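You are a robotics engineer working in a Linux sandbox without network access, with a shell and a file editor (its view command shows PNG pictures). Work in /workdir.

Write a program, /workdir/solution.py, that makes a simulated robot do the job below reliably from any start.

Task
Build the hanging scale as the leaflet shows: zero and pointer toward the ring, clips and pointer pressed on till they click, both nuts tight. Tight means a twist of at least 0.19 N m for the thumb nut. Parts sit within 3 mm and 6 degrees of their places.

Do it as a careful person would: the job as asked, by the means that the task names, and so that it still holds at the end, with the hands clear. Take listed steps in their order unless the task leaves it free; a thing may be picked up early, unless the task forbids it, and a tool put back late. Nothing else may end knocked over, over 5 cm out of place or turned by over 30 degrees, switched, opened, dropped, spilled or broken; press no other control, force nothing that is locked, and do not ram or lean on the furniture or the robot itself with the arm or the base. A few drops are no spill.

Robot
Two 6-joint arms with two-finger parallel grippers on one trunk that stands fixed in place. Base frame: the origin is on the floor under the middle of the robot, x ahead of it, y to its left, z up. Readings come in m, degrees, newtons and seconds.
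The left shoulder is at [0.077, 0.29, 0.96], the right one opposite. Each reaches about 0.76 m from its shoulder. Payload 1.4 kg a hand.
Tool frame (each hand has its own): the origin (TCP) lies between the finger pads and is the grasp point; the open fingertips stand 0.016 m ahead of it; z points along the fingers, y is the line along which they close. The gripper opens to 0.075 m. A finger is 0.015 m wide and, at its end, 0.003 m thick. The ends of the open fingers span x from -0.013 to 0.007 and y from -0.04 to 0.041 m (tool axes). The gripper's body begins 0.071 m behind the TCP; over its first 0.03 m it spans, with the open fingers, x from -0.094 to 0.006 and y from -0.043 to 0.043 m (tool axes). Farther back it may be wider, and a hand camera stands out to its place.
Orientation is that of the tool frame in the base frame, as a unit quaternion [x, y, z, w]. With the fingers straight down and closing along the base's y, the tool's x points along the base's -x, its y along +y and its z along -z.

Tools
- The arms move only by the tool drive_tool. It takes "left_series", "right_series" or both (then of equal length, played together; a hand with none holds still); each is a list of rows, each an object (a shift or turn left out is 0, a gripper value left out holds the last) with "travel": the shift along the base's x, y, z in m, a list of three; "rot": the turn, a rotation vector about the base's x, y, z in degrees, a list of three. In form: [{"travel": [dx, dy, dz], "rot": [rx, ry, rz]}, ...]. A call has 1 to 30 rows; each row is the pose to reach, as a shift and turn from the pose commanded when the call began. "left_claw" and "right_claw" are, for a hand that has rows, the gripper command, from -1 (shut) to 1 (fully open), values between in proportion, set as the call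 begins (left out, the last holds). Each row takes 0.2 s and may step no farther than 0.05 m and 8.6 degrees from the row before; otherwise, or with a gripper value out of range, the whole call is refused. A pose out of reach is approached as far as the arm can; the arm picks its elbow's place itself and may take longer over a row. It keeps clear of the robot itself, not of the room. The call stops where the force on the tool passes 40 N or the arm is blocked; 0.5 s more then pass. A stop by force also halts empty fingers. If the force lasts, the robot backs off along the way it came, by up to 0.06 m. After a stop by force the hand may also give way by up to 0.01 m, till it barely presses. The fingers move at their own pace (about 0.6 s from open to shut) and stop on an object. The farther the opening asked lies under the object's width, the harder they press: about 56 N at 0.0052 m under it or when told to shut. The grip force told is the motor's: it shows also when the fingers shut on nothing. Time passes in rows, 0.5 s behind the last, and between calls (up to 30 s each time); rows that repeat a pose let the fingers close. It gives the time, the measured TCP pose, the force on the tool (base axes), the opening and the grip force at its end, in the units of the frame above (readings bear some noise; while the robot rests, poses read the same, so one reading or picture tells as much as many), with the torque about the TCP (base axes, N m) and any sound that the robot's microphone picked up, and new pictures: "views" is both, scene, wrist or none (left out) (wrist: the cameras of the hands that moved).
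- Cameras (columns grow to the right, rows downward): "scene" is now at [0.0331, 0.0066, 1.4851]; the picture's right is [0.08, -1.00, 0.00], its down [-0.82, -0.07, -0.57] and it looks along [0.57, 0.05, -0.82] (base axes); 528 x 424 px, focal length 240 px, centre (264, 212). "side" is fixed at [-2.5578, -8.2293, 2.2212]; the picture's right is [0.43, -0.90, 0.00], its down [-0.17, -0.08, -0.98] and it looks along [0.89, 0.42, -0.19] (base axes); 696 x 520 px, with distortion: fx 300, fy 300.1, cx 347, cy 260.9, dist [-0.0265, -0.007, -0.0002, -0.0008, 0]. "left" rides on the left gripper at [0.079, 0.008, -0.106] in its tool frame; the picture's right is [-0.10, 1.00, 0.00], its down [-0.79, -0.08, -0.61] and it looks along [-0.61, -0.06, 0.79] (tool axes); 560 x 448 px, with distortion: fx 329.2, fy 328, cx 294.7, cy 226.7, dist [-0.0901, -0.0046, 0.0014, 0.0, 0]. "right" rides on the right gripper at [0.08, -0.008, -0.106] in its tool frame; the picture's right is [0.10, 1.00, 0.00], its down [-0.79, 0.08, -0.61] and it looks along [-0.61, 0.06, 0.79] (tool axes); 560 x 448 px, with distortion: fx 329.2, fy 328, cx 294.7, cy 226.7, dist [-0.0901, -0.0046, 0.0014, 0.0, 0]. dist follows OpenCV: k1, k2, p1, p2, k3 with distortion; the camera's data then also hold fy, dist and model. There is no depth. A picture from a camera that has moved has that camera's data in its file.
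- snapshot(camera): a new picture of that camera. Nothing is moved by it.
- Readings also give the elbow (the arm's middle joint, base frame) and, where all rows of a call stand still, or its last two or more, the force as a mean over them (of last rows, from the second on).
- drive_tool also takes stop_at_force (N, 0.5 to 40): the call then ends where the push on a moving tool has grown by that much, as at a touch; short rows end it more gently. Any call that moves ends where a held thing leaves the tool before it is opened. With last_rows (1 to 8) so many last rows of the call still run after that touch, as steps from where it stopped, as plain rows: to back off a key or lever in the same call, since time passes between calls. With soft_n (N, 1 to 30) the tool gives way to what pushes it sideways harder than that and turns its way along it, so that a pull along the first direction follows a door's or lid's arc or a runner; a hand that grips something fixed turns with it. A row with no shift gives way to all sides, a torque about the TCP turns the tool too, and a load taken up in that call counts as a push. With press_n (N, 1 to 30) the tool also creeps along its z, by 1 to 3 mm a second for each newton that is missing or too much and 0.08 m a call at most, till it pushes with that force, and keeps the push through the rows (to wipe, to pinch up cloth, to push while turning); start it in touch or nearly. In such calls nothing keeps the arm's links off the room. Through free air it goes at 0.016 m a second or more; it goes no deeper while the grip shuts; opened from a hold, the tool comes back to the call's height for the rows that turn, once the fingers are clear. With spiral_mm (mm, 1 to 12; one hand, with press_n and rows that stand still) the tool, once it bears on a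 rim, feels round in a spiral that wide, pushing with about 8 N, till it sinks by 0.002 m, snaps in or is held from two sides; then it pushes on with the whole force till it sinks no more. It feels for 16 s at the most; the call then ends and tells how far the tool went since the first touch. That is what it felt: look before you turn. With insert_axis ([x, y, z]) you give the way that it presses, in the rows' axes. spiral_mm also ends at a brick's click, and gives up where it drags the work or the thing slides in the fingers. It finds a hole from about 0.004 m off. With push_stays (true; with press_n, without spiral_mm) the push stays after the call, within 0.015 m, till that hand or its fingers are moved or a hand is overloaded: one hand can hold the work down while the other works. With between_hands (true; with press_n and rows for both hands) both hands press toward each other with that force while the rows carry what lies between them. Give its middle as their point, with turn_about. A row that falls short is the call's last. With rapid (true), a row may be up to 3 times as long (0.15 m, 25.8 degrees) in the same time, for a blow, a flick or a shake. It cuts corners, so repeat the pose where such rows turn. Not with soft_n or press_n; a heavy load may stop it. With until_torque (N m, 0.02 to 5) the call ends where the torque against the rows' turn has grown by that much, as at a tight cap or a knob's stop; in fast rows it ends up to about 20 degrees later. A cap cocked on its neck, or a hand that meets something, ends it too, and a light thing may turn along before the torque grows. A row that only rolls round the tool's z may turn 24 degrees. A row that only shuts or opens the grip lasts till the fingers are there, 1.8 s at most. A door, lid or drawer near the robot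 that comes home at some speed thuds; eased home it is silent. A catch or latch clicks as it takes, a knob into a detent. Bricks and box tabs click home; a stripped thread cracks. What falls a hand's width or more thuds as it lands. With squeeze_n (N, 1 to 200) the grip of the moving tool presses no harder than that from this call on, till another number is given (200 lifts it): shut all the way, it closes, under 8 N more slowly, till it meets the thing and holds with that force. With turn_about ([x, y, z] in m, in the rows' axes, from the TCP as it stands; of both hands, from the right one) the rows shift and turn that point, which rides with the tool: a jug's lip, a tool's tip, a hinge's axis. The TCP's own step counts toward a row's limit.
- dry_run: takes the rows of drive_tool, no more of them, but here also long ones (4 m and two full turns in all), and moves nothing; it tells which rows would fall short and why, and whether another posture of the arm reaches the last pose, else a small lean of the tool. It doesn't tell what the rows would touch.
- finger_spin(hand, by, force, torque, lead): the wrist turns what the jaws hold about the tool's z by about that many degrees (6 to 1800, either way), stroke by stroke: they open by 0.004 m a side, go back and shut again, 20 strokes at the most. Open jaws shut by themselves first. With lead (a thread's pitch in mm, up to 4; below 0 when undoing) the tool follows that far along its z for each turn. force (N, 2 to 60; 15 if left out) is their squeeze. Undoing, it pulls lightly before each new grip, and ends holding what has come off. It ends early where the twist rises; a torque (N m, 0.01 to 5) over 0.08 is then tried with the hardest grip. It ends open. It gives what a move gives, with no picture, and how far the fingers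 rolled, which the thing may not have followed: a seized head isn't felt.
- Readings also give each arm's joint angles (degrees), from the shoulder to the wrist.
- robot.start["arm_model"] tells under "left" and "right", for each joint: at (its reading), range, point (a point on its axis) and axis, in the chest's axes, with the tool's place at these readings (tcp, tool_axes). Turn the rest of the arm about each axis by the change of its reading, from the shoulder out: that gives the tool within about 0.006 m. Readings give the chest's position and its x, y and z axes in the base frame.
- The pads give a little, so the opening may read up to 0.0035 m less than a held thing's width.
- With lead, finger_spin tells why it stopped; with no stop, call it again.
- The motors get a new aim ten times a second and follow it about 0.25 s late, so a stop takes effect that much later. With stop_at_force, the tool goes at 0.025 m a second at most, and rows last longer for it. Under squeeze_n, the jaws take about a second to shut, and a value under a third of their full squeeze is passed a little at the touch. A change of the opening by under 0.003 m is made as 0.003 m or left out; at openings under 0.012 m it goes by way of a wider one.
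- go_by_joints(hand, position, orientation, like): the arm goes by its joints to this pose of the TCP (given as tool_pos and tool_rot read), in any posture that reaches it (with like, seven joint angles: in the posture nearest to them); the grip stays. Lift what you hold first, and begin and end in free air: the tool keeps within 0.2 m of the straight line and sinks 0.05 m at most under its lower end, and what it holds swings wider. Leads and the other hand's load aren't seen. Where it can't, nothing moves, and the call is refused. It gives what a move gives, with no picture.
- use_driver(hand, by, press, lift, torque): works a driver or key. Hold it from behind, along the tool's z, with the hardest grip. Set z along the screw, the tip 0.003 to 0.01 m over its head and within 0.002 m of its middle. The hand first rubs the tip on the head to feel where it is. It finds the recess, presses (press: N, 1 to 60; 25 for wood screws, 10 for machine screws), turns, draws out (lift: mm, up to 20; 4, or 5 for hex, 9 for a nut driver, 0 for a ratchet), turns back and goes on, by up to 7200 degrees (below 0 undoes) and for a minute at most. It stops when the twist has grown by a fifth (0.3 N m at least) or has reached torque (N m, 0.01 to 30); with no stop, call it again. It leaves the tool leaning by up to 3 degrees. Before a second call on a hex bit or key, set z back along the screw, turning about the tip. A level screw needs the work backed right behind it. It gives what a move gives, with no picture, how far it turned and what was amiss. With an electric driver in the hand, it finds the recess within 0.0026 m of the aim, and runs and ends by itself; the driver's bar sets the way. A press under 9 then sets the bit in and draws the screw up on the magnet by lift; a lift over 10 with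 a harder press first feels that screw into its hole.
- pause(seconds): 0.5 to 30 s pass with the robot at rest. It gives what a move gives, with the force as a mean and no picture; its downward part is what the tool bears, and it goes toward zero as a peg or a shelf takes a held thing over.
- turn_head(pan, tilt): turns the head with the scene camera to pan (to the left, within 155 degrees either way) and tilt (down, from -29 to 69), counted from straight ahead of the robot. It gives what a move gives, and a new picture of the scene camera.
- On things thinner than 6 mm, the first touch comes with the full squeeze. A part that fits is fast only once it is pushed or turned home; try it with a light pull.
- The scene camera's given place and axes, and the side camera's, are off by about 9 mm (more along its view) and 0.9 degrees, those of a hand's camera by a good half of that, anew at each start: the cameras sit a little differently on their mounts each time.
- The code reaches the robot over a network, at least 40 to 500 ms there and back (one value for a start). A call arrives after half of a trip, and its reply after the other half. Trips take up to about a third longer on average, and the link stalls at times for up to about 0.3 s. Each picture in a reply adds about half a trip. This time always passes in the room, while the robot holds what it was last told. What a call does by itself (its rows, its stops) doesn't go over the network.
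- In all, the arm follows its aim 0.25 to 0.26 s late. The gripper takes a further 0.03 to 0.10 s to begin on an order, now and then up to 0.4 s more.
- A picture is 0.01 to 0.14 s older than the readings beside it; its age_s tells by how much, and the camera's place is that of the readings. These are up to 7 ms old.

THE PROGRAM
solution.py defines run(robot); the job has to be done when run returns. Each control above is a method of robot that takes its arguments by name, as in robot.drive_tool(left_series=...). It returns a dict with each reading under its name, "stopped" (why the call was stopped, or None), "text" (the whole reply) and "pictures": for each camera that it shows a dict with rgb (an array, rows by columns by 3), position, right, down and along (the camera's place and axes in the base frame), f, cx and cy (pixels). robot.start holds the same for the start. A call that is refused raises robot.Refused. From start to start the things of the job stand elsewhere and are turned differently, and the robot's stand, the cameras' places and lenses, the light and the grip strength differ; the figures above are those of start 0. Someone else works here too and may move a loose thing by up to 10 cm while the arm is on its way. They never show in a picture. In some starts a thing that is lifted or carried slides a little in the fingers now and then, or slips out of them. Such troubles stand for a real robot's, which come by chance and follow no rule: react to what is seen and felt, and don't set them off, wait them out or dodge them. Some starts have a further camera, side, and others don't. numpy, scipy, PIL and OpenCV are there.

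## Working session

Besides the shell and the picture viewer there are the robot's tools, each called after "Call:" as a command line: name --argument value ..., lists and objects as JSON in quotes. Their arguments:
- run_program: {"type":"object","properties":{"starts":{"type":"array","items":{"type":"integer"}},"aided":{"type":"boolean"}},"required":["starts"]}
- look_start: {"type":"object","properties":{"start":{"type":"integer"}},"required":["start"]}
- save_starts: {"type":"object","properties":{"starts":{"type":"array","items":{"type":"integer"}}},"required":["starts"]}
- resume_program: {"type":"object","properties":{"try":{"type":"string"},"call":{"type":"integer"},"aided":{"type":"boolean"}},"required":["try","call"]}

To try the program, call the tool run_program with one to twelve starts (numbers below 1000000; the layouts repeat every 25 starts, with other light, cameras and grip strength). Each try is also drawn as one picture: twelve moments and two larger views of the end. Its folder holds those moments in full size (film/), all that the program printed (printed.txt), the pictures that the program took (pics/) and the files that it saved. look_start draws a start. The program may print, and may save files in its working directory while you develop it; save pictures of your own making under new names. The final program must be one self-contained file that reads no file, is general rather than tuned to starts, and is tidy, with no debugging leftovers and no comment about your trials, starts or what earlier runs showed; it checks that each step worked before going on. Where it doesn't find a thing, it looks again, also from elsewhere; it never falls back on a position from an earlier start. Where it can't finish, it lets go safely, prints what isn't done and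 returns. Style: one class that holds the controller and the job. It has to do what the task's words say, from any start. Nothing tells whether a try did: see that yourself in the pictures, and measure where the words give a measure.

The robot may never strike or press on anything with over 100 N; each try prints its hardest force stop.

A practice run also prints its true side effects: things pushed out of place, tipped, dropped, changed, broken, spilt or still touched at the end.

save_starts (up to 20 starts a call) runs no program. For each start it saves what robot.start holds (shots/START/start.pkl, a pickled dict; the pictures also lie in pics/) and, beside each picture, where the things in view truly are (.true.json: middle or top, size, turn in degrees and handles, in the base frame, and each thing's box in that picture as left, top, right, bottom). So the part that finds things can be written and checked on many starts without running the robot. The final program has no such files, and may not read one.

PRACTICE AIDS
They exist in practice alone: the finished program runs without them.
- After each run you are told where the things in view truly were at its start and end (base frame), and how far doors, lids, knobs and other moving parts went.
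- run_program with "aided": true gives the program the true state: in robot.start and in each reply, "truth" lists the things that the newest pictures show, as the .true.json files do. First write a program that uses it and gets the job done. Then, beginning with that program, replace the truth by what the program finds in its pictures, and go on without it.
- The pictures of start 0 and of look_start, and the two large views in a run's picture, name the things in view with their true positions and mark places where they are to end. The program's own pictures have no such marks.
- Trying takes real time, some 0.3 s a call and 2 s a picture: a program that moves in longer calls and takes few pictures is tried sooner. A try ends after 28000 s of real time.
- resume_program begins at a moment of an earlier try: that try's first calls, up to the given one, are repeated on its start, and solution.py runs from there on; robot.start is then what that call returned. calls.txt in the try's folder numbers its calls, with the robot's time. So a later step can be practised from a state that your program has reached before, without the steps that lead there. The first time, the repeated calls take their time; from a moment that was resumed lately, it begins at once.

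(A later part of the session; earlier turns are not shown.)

```bash
cd /workdir && cat src/p7.py
```

```text
    # ------------------------------------------------------------ taking, putting and drawing things

    def grip(self, hand, opening):
        self.drive(hand, [self.tool(hand)] * 2, opening)

    def lift(self, hand, height):
        self.settle(hand, raised(self.tool(hand), height), 2 * MM, 2)

    def lower(self, hand, goal, beyond):
        """Goes slowly down to a pose and tries to go beyond, so as to bear lightly on what it meets. Gives the height left."""
        end = raised(goal, -beyond)
        self.drive(hand, self.within_reach(hand, np.array([*self.straight(self.tool(hand), end, 0.004), end])))
        return self.tool(hand)[2, 3] - goal[2, 3]

    def press(self, hand, force, depth, **options):
        """Lets the tool creep straight down, through about that depth of free air, till it bears with a force."""
        self.drive(hand, [self.tool(hand)] * min(5 + int(depth / 0.0016), 30), press_n=force, insert_axis=[0, 0, -1], **options)

    def seek(self, thing):
        """Takes a close look at a loose part, and searches for it if it is no longer there."""
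        kind = thing['kind']
        if kind == 'case':
            return self.seek_case()
        place = middle(kind, thing['T'])
        self.forget(thing)
        self.unseen |= length(CHART - place[:2]) < 0.13
        self.glance(place, close_range(kind))
        self.find(kind, place)
        thing.update(T=self.things[-1]['T'])
        self.things[-1], self.views = thing, []

    def seek_case(self):
        """Looks for the case about where it was, from above, and then from elsewhere."""
        for distance in (0.3, 0.36, 0.4, 0.33, 0.3, 0.27, 0.35):
            view = self.glance(middle('case', self.case['T']), distance)
            if view and self.place_case(view):
                self.views = []
                return
        raise RuntimeError('the case is lost from sight')

    def place_case(self, view):
        """Finds the case in a view, by its dial once that is in, though it may have been pushed and turned."""
        case, dial, guesses = self.case, self.fitted('dial', 0), [self.case['T']]
        kind, seat = ('dial', dial['seat']) if dial else ('case', np.eye(4))
        own = [t for t in self.things if t is case or t['seat'] is not None]
        for _, poses in self.spot(view, kind, self.ground([case]) + seat[2, 3], own)[:1]:
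            guesses.append(max(poses[0] @ inv(seat) @ turn('z', [0, 180]), key=lambda T: T[:3, 0] @ case['T'][:3, 0]))
        fits = [self.see(view, case, (12, 12, 6, 8), 40, T @ turn('z', spin)) for T in guesses for spin in (0, 7, -7)]
        found = max(fits, key=lambda found: found['share'])
        zero = find_zero(view, found['seen'] @ seat) if dial else None
        if zero is not None:
            found = self.see(view, case, (3, 2, 1, 3), 12, self.camera(view) @ zero @ inv(seat))
        if found['share'] > 0.5:
            case['T'] = found['T']
        return found['share'] > 0.5 and (zero is not None or not dial)

    def spy(self, view, thing, errors, search):
        """Corrects the pose of a thing on the bench by a close view. Tells whether it showed."""
        kind, guess = thing['kind'], thing['T']
        if kind in ROUND:
            glancing = unit(guess[:3, 3] - self.camera(view)[:3, 3])[2] > -0.6
            guess, errors = self.resting(thing), (errors[0], 3 if glancing else 0.3, 0.3, errors[3])
        found = self.see(view, thing, errors, search, guess)
        if kind == 'bridge' and found['share'] < 0.93:
            leaning = [self.see(view, thing, errors, search, guess @ turn('x', roll)) for roll in (30, -30)]
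            found = max([found] + leaning, key=lambda f: f['share'] + 0.08 * (f is found))
        if found['share'] > 0.5:
            poses = alike(kind, found['T'])
            thing['T'] = poses[length(gap(poses, thing['T'])[:, 3:]).argmin()]
        return found['share'] > 0.5

    def sight(self, thing):
        """The direction in which a hand's camera sees what that hand holds."""
        return unit(self.pose(thing)[:3, 3] - (self.tool(thing['hand']) @ self.mount[thing['hand']])[:3, 3])

    def reckon(self, thing, height):
        """Takes a held thing to be at this height on its line of sight, as far as its size in the picture allows."""
        T, sight = self.pose(thing), self.sight(thing)
        limit = DEPTH * (2.5 if thing['felt'] else 1)
        depth = np.clip(thing['depth'] + (height - T[2, 3]) / min(sight[2], -0.2), -limit, limit)
        thing.update(hold=inv(self.tool(thing['hand'])) @ frame(sight * (depth - thing['depth'])) @ T, depth=depth)

    def swivelled(self, hand, T, turns):
        """The poses of a held thing after these turns between the pads."""
        pivot = self.tool(hand) @ frame(TIP - 3 * MM * UP)
        return pivot @ turns @ inv(pivot) @ T

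    def gripped(self, thing):
        """Whether the fingers stand as far apart as a held thing is wide where it was taken."""
        return self.opening(thing['hand']) > max(self.grasps[thing['kind']]['width'][thing['grasp']] - 4.5 * MM, 0.7 * MM)

    def check_hold(self, thing, view, play=1.5 * MM):
        """Corrects how a thing sits in the fingers by a view. Tells whether it is still there."""
        hand, kind, T, sight = thing['hand'], thing['kind'], self.pose(thing), self.sight(thing)
        last, lean = frame(-sight * thing['depth']) @ T, 1 if kind in ('dial', 'cover') else 0.05

        def better(found, guesses, errors, search, margin):
            return max([found] + [self.see(view, thing, errors, search, guess) for guess in guesses],
                       key=lambda f: f['share'] + margin * (f is found))

        found = self.see(view, thing, (0.3, 0.3, lean, 0.5), 0, last)
        if found['share'] < 0.95 * thing['share']:
            found = better(found, [last], (2, 1.5, lean, 2), 8, 0.06)
        if kind == 'cover':
            found = better(found, self.swivelled(hand, last, turn('y', [2, -2, 4, -4])), (1, 1, 1.5, 1), 0, 0.04)
        if kind == 'nut' and found['share'] < 0.5:
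            found = better(found, frame(np.outer((0, 5, -5, 10, -10), sight) * MM) @ last, (1.5, 1.5, lean, 2), 12, 0.2)
        if kind not in ROUND and found['share'] < (0.35 if kind == 'pointer' else 0.5):
            turns = np.vstack([turn('y', [0, 6, -6, 15, -15]), turn('z', [5, -5])])
            tries = [self.see(view, thing, (3, 3, 5, 4), 16, guess) for guess in self.swivelled(hand, last, turns)]
            signs = self.signs(view, MATERIALS[SHAPES[kind][0]['material']], [thing])
            found = max([found] + tries, key=lambda f: f['share'] + 2 * match(view, signs, kind, f['seen'], 0)[0] + 0.25 * (f is found))
        there = found['share'] > (0.28 if kind == 'pinion' else 0.35)
        if there:
            thing.update(hold=inv(self.tool(hand)) @ frame(sight * thing['depth']) @ found['T'], share=max(found['share'], 0.6))
            x = gap(last, found['T'])
            if length(np.cross(x[:3], sight)) < play and length(x[3:]) < ASKEW and kind != 'cover':
                self.reckon(thing, T[2, 3])
        return there and self.gripped(thing)

    def take(self, thing, hand, grasp):
        """Picks a thing up. Tells whether it is in the hand; if not, its place has been looked at anew."""
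        kind = thing['kind']
        G, width = self.grasps[kind]['tool'][grasp], self.grasps[kind]['width'][grasp]
        self.make_way(hand)
        self.travel(hand, raised(thing['T'] @ G, 0.035), width + SPARE)
        view = self.look(hand)
        if not self.spy(view, thing, (8, 6, 8, 6) if kind == 'bridge' else (8, 2, 1, 5), 30):
            self.seek(thing)
            self.shun(thing, grasp)
            return False
        if kind == 'spring' and max(self.see(view, thing, (1, 0.5, 0.3, 0.3), near=eye)['share'] for eye in EYES) < 0.55:
            self.draw_near(thing)  # that lays its eyes flat again
            return False
        for height in (0.016, 0.014):
            cost = self.handling(kind, self.resting(thing)[None], self.terrain([thing]))[0, HANDS.index(hand), grasp]
            if length(gap(self.tool(hand), thing['T'] @ G)[3:]) > ASKEW or np.isinf(cost) and height > 0.015:
                self.shun(thing, grasp)
                return False
            self.settle(hand, raised(thing['T'] @ G, height), MM, 2)
            if height > 0.015:
                self.spy(self.look(hand), thing, (2, 1.5, 1, 2), 8)
        left = self.lower(hand, thing['T'] @ G, (1 if kind in (*ROUND, 'case', 'bridge') else 6 if kind == 'cover' else 4) * MM)
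        if left < 3.5 * MM:
            self.grip(hand, 0)
            if -4.5 * MM < self.opening(hand) - width < 2 * MM:
                tips = carry(self.tool(hand), gripper_points(width))[:, 2].min() - carry(thing['T'], POINTS[kind])[:, 2].min()
                thing.update(hand=hand, hold=inv(self.tool(hand)) @ raised(thing['T'], min(tips, 0)), grasp=grasp)
                thing.update(share=1.0, depth=0, felt=False)
                self.lift(hand, 0.03)
                if self.check_hold(thing, self.look(hand), 4 * MM):
                    turned = length(untwist(thing['hold'] @ G)[3:])
                    if turned > ASKEW:
                        raise Mishap(f'the {kind} is held the wrong way')
                    if kind != 'cover' or turned < SAG:
                        return True
                self.lower(hand, thing['T'] @ G, 0)
                thing.update(hand=None)
        self.grip(hand, width + SPARE)
        self.lift(hand, 0.04)
        self.seek(thing)
        self.shun(thing, grasp)
        return False

    def shun(self, thing, grasp):
        """Makes a grasp that has failed, and those like it, dearer."""
        tools = self.grasps[thing['kind']]['tool']
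        thing['misses'] = thing['misses'] + 2.0 * (length(gap(tools, tools[grasp]) * (1, 1, 1, 0.02, 0.02, 0.02)) < 0.007)

    def ease(self, hand, left, beyond):
        """Takes back most of the push that lower() left."""
        self.slide_to(hand, raised(self.tool(hand), np.clip(left + beyond - 1.5 * MM, 0, 0.012)))

    def let_go(self, thing):
        """Opens the fingers as far as there is room, and draws them off upward."""
        hand, tool, rise = thing['hand'], self.tool(thing['hand']), 0.06 if thing['kind'] == 'case' else 0.032
        thing.update(T=self.pose(thing), hand=None)
        H, widths = cv2.dilate(self.terrain(), disc(1)), self.opening(hand) + np.array([18, 14, 11, 8]) * MM
        width = next((w for w in widths if clearance(H, raised(tool, 3 * MM)[None], gripper_points(w))[0] > 0), widths[-1])
        self.grip(hand, max(width, 13 * MM))
        self.drive(hand, self.within_reach(hand, self.straight(self.tool(hand), raised(self.tool(hand), rise), 0.006)))

    def put(self, thing, goal):
        """Puts what a hand holds down on the bench."""
        hand, kind = thing['hand'], thing['kind']
        tool = goal @ self.grasps[kind]['tool'][thing['grasp']]
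        hover = (0.035 if kind == 'case' else 0.015) + max(self.bench - carry(tool @ thing['hold'], POINTS[kind])[:, 2].min(), 0)
        self.travel(hand, raised(tool, hover))
        if self.check_hold(thing, self.look(hand)):
            held = tool @ thing['hold']
            x = gap(held, goal) * (1 if kind in ROUND else (1, 1, 0, 0, 0, 1))
            if length(x[3:]) < ASKEW:
                tool = self.within_reach(hand, frame(held[:3, 3]) @ twist(x) @ frame(-held[:3, 3]) @ tool)
        self.settle(hand, raised(tool, hover - 0.005), 1.5 * MM)
        left = self.lower(hand, tool, 4 * MM)
        self.ease(hand, left, 4 * MM)
        if kind == 'case':
            self.settle(hand, raised(tool, max(left, 0)), 1.5 * MM, 3)
        self.let_go(thing)
        if length(gap(thing['T'], goal)[3:]) < 90 * DEG:
            thing['T'] = goal
        if not self.spy(self.look(hand), thing, (6, 2, 1, 5), 20):
            self.seek(thing)

    def fish(self, thing):
        """Nips a small part that no proper grasp can reach, and sets it down nearer. Tells whether there was a way to."""
        kind = thing['kind']
        for height, errors, search in ((0.035, (8, 2, 1, 5), 30), (0.02, (4, 2, 1, 3), 12)):
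            for _, hand, first, opening in sorted(self.nips(thing), key=lambda way: way[0])[:8]:
                if (last := self.landing(thing, hand, first, opening)) is not None:
                    break
            else:
                return False
            planned = middle(kind, self.resting(thing))
            self.make_way(hand)
            self.travel(hand, raised(first, height), opening)
            if not self.spy(self.look(hand), thing, errors, search):
                break
        else:
            goal = frame(middle(kind, thing['T']) - planned) @ first
            self.settle(hand, raised(goal, 0.016), MM, 2)
            self.lower(hand, goal, 0)
            for width in (opening - 7 * MM, 0):  # as fingers that stand aslant close, the lower one leaves the bench
                self.press(hand, 2, 0.006)
                self.grip(hand, width)
            if self.opening(hand) > 5 * MM:
                grasp = length(gap(thing['T'] @ self.grasps[kind]['tool'], self.tool(hand))).argmin()
                thing.update(hand=hand, hold=inv(self.tool(hand)) @ thing['T'], grasp=grasp, share=0.6, depth=0)
                self.lift(hand, 0.03)
                self.travel(hand, raised(last, 0.015))
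                self.ease(hand, self.lower(hand, last, 2 * MM), 2 * MM)
                thing.update(T=self.pose(thing), hand=None)
            self.grip(hand, opening)
            self.lift(hand, 0.04)
        self.seek(thing)
        return True

    def draw_near(self, thing):
        """Draws a part that can't be gripped where it lies to a better place, under a fingertip."""
        kind, H = thing['kind'], self.terrain([thing])
        ways = list(self.rakes(thing) if kind in SMALL else self.drags(thing))
        if not ways:
            raise RuntimeError(f'the {kind} is out of reach')
        far = self.remoteness(H)
        hand, first, last, after, _ = min(ways, key=lambda way: way[4] + min(
            self.handling(kind, alike(kind, way[3])[::3], H).min(), 25 + 80 * far[square(middle(kind, way[3]))]))
        before = thing['T']
        self.make_way(hand)
        self.travel(hand, raised(first, 0.025), 0)
        if self.spy(self.look(hand), thing, (8, 2, 1, 5), 30):
            shift = frame(carry(thing['T'] @ inv(before), first[:3, 3]) - first[:3, 3])
            first, last = self.within_reach(hand, shift @ np.array([first, last]))
            for height in (0.008, MM):
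                self.settle(hand, raised(first, height), MM, 2)
            self.bear(hand, [first, *self.straight(first, last, 0.004)], TIP, 4 * unit(last[:3, 3] - first[:3, 3]) - 7 * UP)
            self.lift(hand, 0.03)
            thing['T'] = after
            thing['drawn'].append(first[:3, 3])
        self.seek(thing)

    def put_aside(self, thing):
        self.fetch(thing, np.minimum(self.seating(thing['kind'], 0, self.site[None])[0].min(0), 20), False)

    def make_room(self, thing, final, direct, dear):
        """Puts other parts aside if they alone make it so dear to take a part or to pass it on. Tells whether it did."""
        kind, others = thing['kind'], [t for t in self.loose() if t is not thing and t['kind'] not in HANDLES]
        cost, _, grasp, pose, goal = self.route(thing, final, direct, others)
        if cost >= dear - 2 * CLEARING or self.kept:
            return False
        places = [pose] if goal is None else [pose, goal]
        self.kept = [(SHAPES[kind], T) for T in places]
        taken = cv2.dilate(height_map(self.kept, 0), disc(16)) > 0
        for T in places:
            points = carry(T @ self.grasps[kind]['tool'][grasp], gripper_points(self.grasps[kind]['width'][grasp] + SPARE))
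            taken[cells(points[points[:, 2] < self.bench + 0.035, :2])] = True
        way = [t for t in others if cv2.dilate(np.uint8(taken), disc(4))[cells(footprint(t['kind'], t['T']))].any()]
        try:
            for other in way:
                self.put_aside(other)
        finally:
            self.kept = []
        return bool(way)

    def fetch(self, thing, final, direct=True):
        """Gets a thing into a hand, in a grasp whose final cost is low. Not direct: puts it aside."""
        for _ in range(16):
            if thing['kind'] == 'nut' and abs(thing['T'][2, 2]) < 0.9:
                self.seek(thing)  # only a view from above tells on which of its two rests it lies
            cost, hand, grasp, pose, goal = self.route(thing, final, direct)
            if cost > final.min() + 3 * STOPOVER and self.make_room(thing, final, direct, cost):
                continue
            if np.isinf(cost):
                if thing['kind'] not in SMALL or not self.fish(thing):
                    self.draw_near(thing)
                continue
            thing['T'] = pose
            if self.take(thing, hand, grasp):
                if goal is not None:
                    self.put(thing, goal)
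                if goal is None or not direct:
                    return
        raise RuntimeError(f"the {thing['kind']} could not be picked up")

    def level(self):
        return self.case['T'][2, 2] > np.cos(2.5 * DEG)

    def move_case(self, steps):
        """Clears a place on the bench where the arms can do these steps, and stands the case there."""
        if self.all('dial')[0]['seat'] is not None:
            raise RuntimeError('the scale has got out of reach')
        self.site, looked = self.work_spot(steps), False
        while (way := [thing for thing in self.loose() if self.in_the_way(thing, self.site[None])[0]]) or not looked:
            looked = not way
            if way:
                self.put_aside(way[0])
            for thing in self.loose() if looked and self.level() else ():
                if length(middle(thing['kind'], thing['T']) - self.site[:3, 3]) < 0.25:
                    self.seek(thing)
        for _ in range(4):
            self.fetch(self.case, self.handling('case', self.site[None], self.terrain([self.case]))[0])
            self.put(self.case, self.site)
            x = gap(self.case['T'], self.site)
            if not self.level():
                raise Mishap('something lies under the case')
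            if length(x[:2]) < 0.008 and abs(x[5]) < 5 * DEG:
                break
        else:
            raise Mishap('the case could not be stood in its place')
        self.mark_case(0)
        for hand in HANDS:
            self.measure_arm(hand, 3)
        self.site = self.case['T']

    def draw_back(self):
        """If the case has been pushed from its place, takes it by an ear and draws it back."""
        case, x, ears = self.case, gap(self.case['T'], self.site), frame(0.04 * UP)
        if length(x[:2]) < 0.015 and abs(x[5]) < 10 * DEG or not self.level():
            return
        cost = self.handling('cover', np.array([case['T'], *self.straight(case['T'], self.site)]) @ ears, self.terrain([case])).max(0)
        if np.isinf(cost.min()):
            return
        k, grasp = np.unravel_index(cost.argmin(), cost.shape)
        hand, G = HANDS[k], ears @ self.grasps['cover']['tool'][grasp]
        self.make_way(hand)
        self.travel(hand, raised(case['T'] @ G, 0.065), 0.04)
        if not self.check_case(self.look(hand)):
            raise Mishap('the case has moved')
        self.settle(hand, raised(case['T'] @ G, 0.058), MM, 2)
        self.lower(hand, case['T'] @ G, 0)
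        self.grip(hand, 0)
        self.drive(hand, self.straight(case['T'], self.site, 0.005) @ G)
        self.grip(hand, 0.04)
        self.lift(hand, 0.06)
        case['T'] = self.site
        self.seek_case()
```

```bash
cd /workdir && cat src/p8.py
```

```text
    # ------------------------------------------------------------ fitting the parts

    def fitted(self, kind, index):
        """The part that sits in a seat; None if there is none."""
        return next((t for t in self.all(kind) if t['seat'] is not None and length(gap(t['seat'], SEATS[kind][index])[:2]) < 0.02), None)

    def check_case(self, view, spin=2, felt=False, stud=None):
        """Corrects the case's pose by a view, but not its height once that was felt; most closely at a stud, if given."""
        rise, lean = (0.05, 0.05) if felt else (2, 0.5)
        found = self.see(view, self.case, (3, rise, lean, spin), 8)
        if found['share'] < 0.55:
            found = max(found, self.see(view, self.case, (6, 1.5 * rise, 2 * lean, 2 * spin), 25), key=lambda found: found['share'])
        if found['share'] < 0.35:
            return False
        self.case['T'] = found['T']
        if stud is not None:
            self.check_stud(view, stud[:3, 3])
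        return True

    def check_stud(self, view, stud):
        """Corrects the case's pose by what shows around a stud. A miss across the ear is taken as a turn of the case."""
        T, found = self.case['T'], self.see(view, self.case, (1.5, 0.05, 0.02, 0.02), near=stud)
        if found['share'] < 0.6:
            wide = self.see(view, self.case, (6, 0.05, 0.02, 0.02), 30, near=stud)
            found = wide if wide['share'] > found['share'] + 0.1 else found
        if found['share'] > 0.45:
            x, y, _ = carry(inv(T) @ found['T'], stud)
            self.case['T'] = found['T'] @ frame(stud) @ turn('z', np.degrees(np.arctan(y / x))) @ frame(-stud)

    def offset(self, thing, seat, aside=False):
        """How a held part lies off its seat, by a picture that shows both. Unless it is aside, the cover hides the case's ears."""
        view = self.look(thing['hand'])
        if not self.check_hold(thing, view):
            raise Mishap(f"the {thing['kind']} has slipped")
        spin = 0.02 if thing['kind'] == 'cover' and not aside else 2
        if not self.check_case(view, spin, thing['felt'], seat if thing['kind'] == 'nut' else None):
            raise Mishap('the case has moved')
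        x = gap(self.case['T'] @ seat, self.pose(thing))
        if length(x[3:]) > ASKEW:
            raise Mishap(f"the {thing['kind']} is held the wrong way")
        return x

    def aim(self, thing, seat, height, close):
        """Brings a held part to a height over its seat."""
        hand, size = thing['hand'], np.abs(POINTS[thing['kind']][:, :2]).max()
        for _ in range(5):
            x = np.r_[height * UP, 0, 0, 0] - self.offset(thing, seat)
            straight = length(x[3:5]) < 1.2 * DEG and abs(x[5]) * size < 1.5 * close
            if straight and length(x[:2]) < close and abs(x[2]) < 2 * MM:
                break
            goal = frame(x[:3]) @ self.tool(hand) if straight else raised(self.case['T'] @ seat, height) @ inv(thing['hold'])
            self.settle(hand, goal, 0.7 * close, 3)

    def gauge(self, thing, seat):
        """Touches the cover's rim with a held nut, to learn just how high the nut is."""
        rim = rim_by(seat)
        self.travel(thing['hand'], raised(self.case['T'] @ rim, 0.02) @ inv(thing['hold']))
        self.aim(thing, rim, 0.014, 1.5 * MM)
        self.press(thing['hand'], 3, 0.02)
        thing['felt'] = True
        self.reckon(thing, self.pose(thing)[2, 3] - self.offset(thing, rim)[2])
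        self.lift(thing['hand'], 0.008)

    def next_try(self, thing, missed, bias=0):
        """The likeliest shift of a seat after its pin was missed at these shifts. A view errs most along its own direction."""
        way = self.sight(thing) * (1, 1, 0) @ self.case['T'][:3, :3]
        spread = np.linalg.inv(np.eye(3) * (1.1 * MM) ** 2 + np.outer(way, way) * (3 * MM) ** 2)
        off = PROBES + bias * way
        chance = np.exp(-0.5 * (off @ spread * off).sum(1))
        for shift in missed:
            chance *= 1 - 0.6 * np.exp(-(length(PROBES[:, :2] - shift[:2]) / (1.3 * MM)) ** 4)
        return frame(PROBES[chance.argmax()])

    def insert(self, thing, seat):
        """Lowers a held part onto its seat. Where it bears on a pin's top instead, it is aimed anew or felt into place."""
        hand, kind, missed = thing['hand'], thing['kind'], []
        gates = np.array(GATES[kind]) * MM - seat[2, 3]
        top, gate = max(gates[0] + 0.012, 0.072 - seat[2, 3]), gates[0]
        on = gates[-1] * (0.75 if kind == 'pinion' else 0.5)
        self.travel(hand, raised(self.case['T'] @ seat, top) @ inv(thing['hold']))
        self.aim(thing, seat, top, 1.5 * MM)
        for attempt in range(12):
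            goal, hover = self.next_try(thing, missed) @ seat, gate + (4 if thing['felt'] else 6) * MM
            self.settle(hand, raised(self.case['T'] @ goal, hover) @ inv(thing['hold']), MM, 2)
            self.aim(thing, goal, hover, 0.6 * MM)
            self.press(hand, 4, hover)
            x = self.offset(thing, seat)
            if attempt % 2 and kind != 'nut' and x[2] > (on if kind == 'pinion' else min(on, 6 * MM)) and length(x[:2]) < 4 * MM:
                self.press(hand, 7, 0, spiral_mm=3)
                x = self.offset(thing, seat)
            if kind == 'nut' and x[2] < -2.5 * MM:
                raise Mishap('the nut has gone down beside its stud')
            if length(x[:2]) > 5 * MM:
                gate = gates[0]
            elif x[2] < on and length(x[:2]) < 4 * MM:
                return
            else:
                before, gate, thing['felt'] = gate, gates[np.abs(gates - x[2]).argmin()], True
                self.reckon(thing, self.pose(thing)[2, 3] + np.clip(gate - x[2], -3 * MM, 3 * MM) * (kind != 'nut'))
                if gate != before:
                    missed = []
                elif attempt or kind == 'nut':
                    missed += [gap(seat, goal), gap(seat, inv(self.case['T']) @ self.pose(thing))]
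            self.lift(hand, gate + 4 * MM - x[2])
        raise Mishap(f'the {kind} does not go on')

    def cap(self, cover, seat):
        """Sets the cover on: first the ear that is held, with the other one high; then that one is swept over its stud."""
        hand, side, missed = cover['hand'], np.sign(inv(cover['hold'])[0, 3]), []
        ears, nudge = frame(np.outer((side, -side), (0.106, 0, 0))), np.eye(4)

        def hinged(height, pitch, yaw=0):
            held = raised(self.case['T'] @ nudge @ seat, height) @ ears[0] @ turn('z', yaw) @ turn('y', side * pitch) @ ears[1]
            return held @ inv(cover['hold'])

        def misses(aside=False):
            self.offset(cover, seat, aside)
            return gap(self.case['T'] @ seat @ ears, self.pose(cover) @ ears)[:, :3] @ self.case['T'][:3, :3]

        for attempt in range(10):
            self.travel(hand, frame(self.case['T'][:3, 1] * 0.035 * (-1) ** attempt) @ hinged(0.034, 4))
            misses(True)
            nudge = self.next_try(cover, missed, 1.5 * MM)
            for height in (0.032, 0.025, 0.024):
                self.settle(hand, hinged(height, 4), 0.6 * MM, 3)
                if height > 0.024:
                    misses()
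            self.press(hand, 4, 0.012)
            near = misses()[0]
            if near[2] < 0.012 and length(near[:2]) < 5 * MM:
                nudge = frame(near * (1, 1, 0))
                self.settle(hand, hinged(0.007, 4), MM, 2)
                u = np.linspace(0, 1, 48)
                self.drive(hand, [hinged(0.007, pitch, yaw) for pitch, yaw in zip(4 - 4.5 * u, 2 * np.sin(6 * np.pi * u))])
                self.ease(hand, self.lower(hand, hinged(0, -0.5), 2 * MM), 2 * MM)
                near, far = misses()
                if near[2] < 5 * MM and far[2] < 9 * MM and length(far[:2]) < 8 * MM:
                    return
            else:
                missed += [nudge[:3, 3], near]
            self.lift(hand, 0.032 - near[2])
        raise Mishap('the cover does not go on')

    def snap(self, thing):
        """Presses a part home till it is heard to click."""
        for force in (10, 18, 26, 26):
            if 'snap' in self.heard or 'click' in self.heard:
                break
            self.bear(thing['hand'], [self.tool(thing['hand'])] * 4, thing['hold'][:3, 3], -force * UP)
        if 'snap' not in self.heard and 'click' not in self.heard:
            raise Mishap(f"the {thing['kind']} does not click")

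    def touch_rim(self, hand, seat, tool):
        """Touches the cover's rim with shut fingers, well beside the nut that they turn, to learn just how high it is for this arm."""
        tools = frame((turn('z', [30, -30]) @ rim_by(seat))[:, :3, 3] - seat[:3, 3] - GRIP * UP) @ tool
        tool = tools[self.strain(hand, self.case['T'] @ tools).argmin()]
        self.travel(hand, raised(self.case['T'] @ tool, 0.035), SHUT)
        if not self.check_case(self.look(hand)):
            raise Mishap('the case has moved')
        self.settle(hand, raised(self.case['T'] @ tool, 0.01), MM, 2)
        self.press(hand, 3, 0.015)
        self.case['T'] = raised(self.case['T'], np.clip(gap(self.case['T'] @ tool, self.tool(hand))[2] + MM / 2, -7 * MM, 7 * MM))

    def tighten(self, index):
        """Runs a nut down its stud stroke by stroke till it is snug, then slowly turns it tight."""
        nut, seat, snug, tight = self.fitted('nut', index), SEATS['nut'][index], False, False
        cost = self.spinning(index, self.case['T'][None])[0]
        if np.isinf(cost.min()):
            raise RuntimeError('a nut is out of reach')
        k, span, first = np.unravel_index(cost.argmin(), cost.shape)
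        hand, poses = HANDS[k], seat @ np.roll(SPINS, -first, 0)[:STROKES[span] + 1]
        self.make_way(hand)
        self.touch_rim(hand, seat, poses[0])
        self.travel(hand, raised(self.case['T'] @ poses[0], 0.03), WIDE)
        for stroke in range(120):
            if not self.check_case(self.look(hand), 2, True, seat):
                break
            if not stroke:
                self.settle(hand, raised(self.case['T'] @ poses[0], 0.018), MM, 2)
            self.settle(hand, self.case['T'] @ poses[0], MM, 2)
            self.grip(hand, 0)
            if self.opening(hand) < 0.02:
                break
            path = seat @ turn('z', -np.arange(1.5, 16, 1.5)) @ inv(seat) @ poses[0] if snug else poses[1:]
            resisted = not self.drive(hand, self.case['T'] @ path, until_torque=TIGHT if snug else SNUG)
            turned = -gap(self.case['T'] @ poses[0], self.tool(hand))[5]
            nut['seat'] = raised(seat, max(nut['seat'][2, 3] - seat[2, 3] - PITCH * turned / (2 * np.pi), -THREAD))
            if snug and (resisted or self.now[hand + '_wrist_torque'][2] > TIGHT):
                tight = True
                break
            back = self.case['T'] @ poses[max(round(turned / (7.5 * DEG)), 0)::-1]
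            back[:, :3, 3] += np.outer(np.linspace(1, 0, len(back)), gap(back[0], self.tool(hand))[:3] * (1, 1, 0)) + 6 * MM * UP
            self.drive(hand, [self.tool(hand), self.tool(hand), back[0], *back], WIDE)
            snug = resisted
        seat = raised(seat, -THREAD) if tight else nut['seat']
        nut.update(hand=hand, hold=inv(self.tool(hand)) @ self.pose(nut), seat=None)
        self.release(nut, seat, tight)
        if not tight:
            raise Mishap('a nut is not tight')

    def seat_of(self, kind, index):
        """Where a part is to go in the case. A spring goes by the pins of the two bars as they truly lie."""
        seat = SEATS[kind][index]
        if kind == 'spring':
            a, b = [carry(self.all(bar)[0]['seat'], (seat[0, 3], 0, 0)) for bar in ('hook bar', 'hanger')]
            seat = frame((*(a + b)[:2] / 2, seat[2, 3])) @ turn('z', np.degrees(np.arctan2(a[0] - b[0], b[1] - a[1])))
        return seat

    def release(self, thing, seat, fast=False):
        """Lets a part go and looks, from several sides if need be, whether it sits in its place. Gives its heading's error.

        A part that was felt or heard to be fast counts as in place in any case."""
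        hand, kind = thing['hand'], thing['kind']
        self.let_go(thing)
        thing['T'] = self.case['T'] @ seat
        for again in range(4):
            view = self.glance(middle(kind, thing['T']), close_range(kind)) if again else self.look(hand)
            if view and self.check_case(view, stud=seat if kind == 'nut' else None):
                found = self.see(view, thing, (1.5, 0.3, 0.05, 2 if kind != 'cover' else 0.3), 6, self.case['T'] @ seat)
                x = gap(self.case['T'] @ seat, found['T'])
                if found['share'] > 0.5 and length(x[:2]) < 2.4 * MM and (found['headed'] or kind != 'dial'):
                    thing['seat'], self.views = inv(self.case['T']) @ found['T'] if kind in PLAYING else seat, []
                    return x[5] / DEG
            elif again:
                self.seek_case()
                thing['T'] = self.case['T'] @ seat
        if not fast:
            self.seek(thing)
            x = gap(self.case['T'] @ seat, thing['T'])
            if kind != 'nut' or length(x[:2]) > 6 * MM or length(x[3:5]) > 12 * DEG:
                raise Mishap(f'the {kind} is not in its place')
        thing['seat'], self.views = seat, []
        return 0

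    def straighten(self, thing, hand, grasp, seat):
        """Takes hold of a part on its pin again and turns it true."""
        kind = thing['kind']
        G, width = self.grasps[kind]['tool'][grasp], self.grasps[kind]['width'][grasp]
        self.make_way(hand)
        self.travel(hand, raised(self.pose(thing) @ G, 0.03), width + 8 * MM)
        for height in (0.016, 0.012):
            self.check_case(self.look(hand))
            self.settle(hand, raised(self.pose(thing) @ G, height), 0.7 * MM, 3)
        self.lower(hand, self.pose(thing) @ G, 0)
        self.grip(hand, 0)
        thing.update(hand=hand, hold=inv(self.tool(hand)) @ self.pose(thing), seat=None, share=0.8, depth=0)
        for _ in range(2):
            error, axis = self.offset(thing, seat)[5] / DEG, frame(self.pose(thing)[:3, 3])
            self.settle(hand, axis @ turn('z', -error) @ inv(axis) @ self.tool(hand), 0.6 * MM, 2)

    def fit_part(self, kind, index):
        if np.isinf(self.seating(kind, index, self.case['T'][None]).min()):
            self.move_case([(kind, index)])
        final = self.seating(kind, index, self.case['T'][None])[0]
        thing = min((t for t in self.loose() if t['kind'] == kind), key=lambda t: self.route(t, final.min(0))[0])
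        self.fetch(thing, final.min(0))
        hand, grasp, self.heard = thing['hand'], thing['grasp'], ''
        seat = alike(kind, self.seat_of(kind, index))[final[:, HANDS.index(hand), grasp].argmin()]
        if kind == 'nut':
            self.gauge(thing, seat)
        (self.cap if kind == 'cover' else self.insert)(thing, seat)
        if kind in CLICKING:
            self.snap(thing)
        error = self.release(thing, seat, kind in CLICKING)
        for _ in range(3):
            if abs(error) > SKEW.get(kind, 180):
                self.straighten(thing, hand, grasp, seat)
                error = self.release(thing, seat, kind in CLICKING)
        if kind in SKEW and abs(error) > 5:
            raise RuntimeError(f'the {kind} does not sit straight')

    # ------------------------------------------------------------ the job

    def do_step(self, kind, index):
        self.draw_back()
        if not self.fitted(kind, index):
            self.fit_part(kind, index)
        if kind == 'nut':
            self.tighten(index)

    def empty_hands(self):
        """Puts down what the hands hold. What has fallen out of them is looked for."""
        for thing in [t for t in self.things if t['hand']]:
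            hand, kind = thing['hand'], thing['kind']
            stuck = not self.slide_to(hand, raised(self.tool(hand), 0.03), 0.004, stop_at_force=25)
            if stuck or self.opening(hand) < 0.7 * MM:
                self.let_go(thing)
                thing['T'] = raised(thing['T'], self.ground([thing])[cells(thing['T'][:2, 3])] - thing['T'][2, 3])
                self.seek(thing)
            elif kind == 'case':
                self.put(thing, self.site)
            else:
                k, grasp = HANDS.index(hand), thing['grasp']
                goals, costs = min(self.stopovers(kind, self.terrain()), key=lambda stop: stop[1][:, k, grasp].min())
                self.put(thing, goals[costs[:, k, grasp].argmin()])
                self.shun(thing, grasp)

    def persist(self, step, *arguments):
        """Does a step; after a mishap, gets things back in order and tries again."""
        for attempt in range(6):
            try:
                if attempt:
                    self.empty_hands()
                    self.seek_case()
                return step(*arguments)
            except Mishap as mishap:
                print(f'Trying again: {mishap}.')
        raise RuntimeError('a step failed again and again')

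    def build(self):
        left = list(ORDER)
        try:
            self.survey()
            self.persist(self.move_case, ORDER)
            while left:
                self.persist(self.do_step, *left[0])
                left.pop(0)
            print('The scale is built.')
        except (RuntimeError, Mishap, self.robot.Refused) as trouble:
            print(f'Stopped, as {trouble}. Not fitted:', ', '.join(kind for kind, _ in left))
        for step in (self.empty_hands, lambda: self.park('left'), lambda: self.park('right')):
            try:
                step()
            except (RuntimeError, Mishap, self.robot.Refused) as trouble:
                print(f'While clearing the hands, {trouble}.')
```

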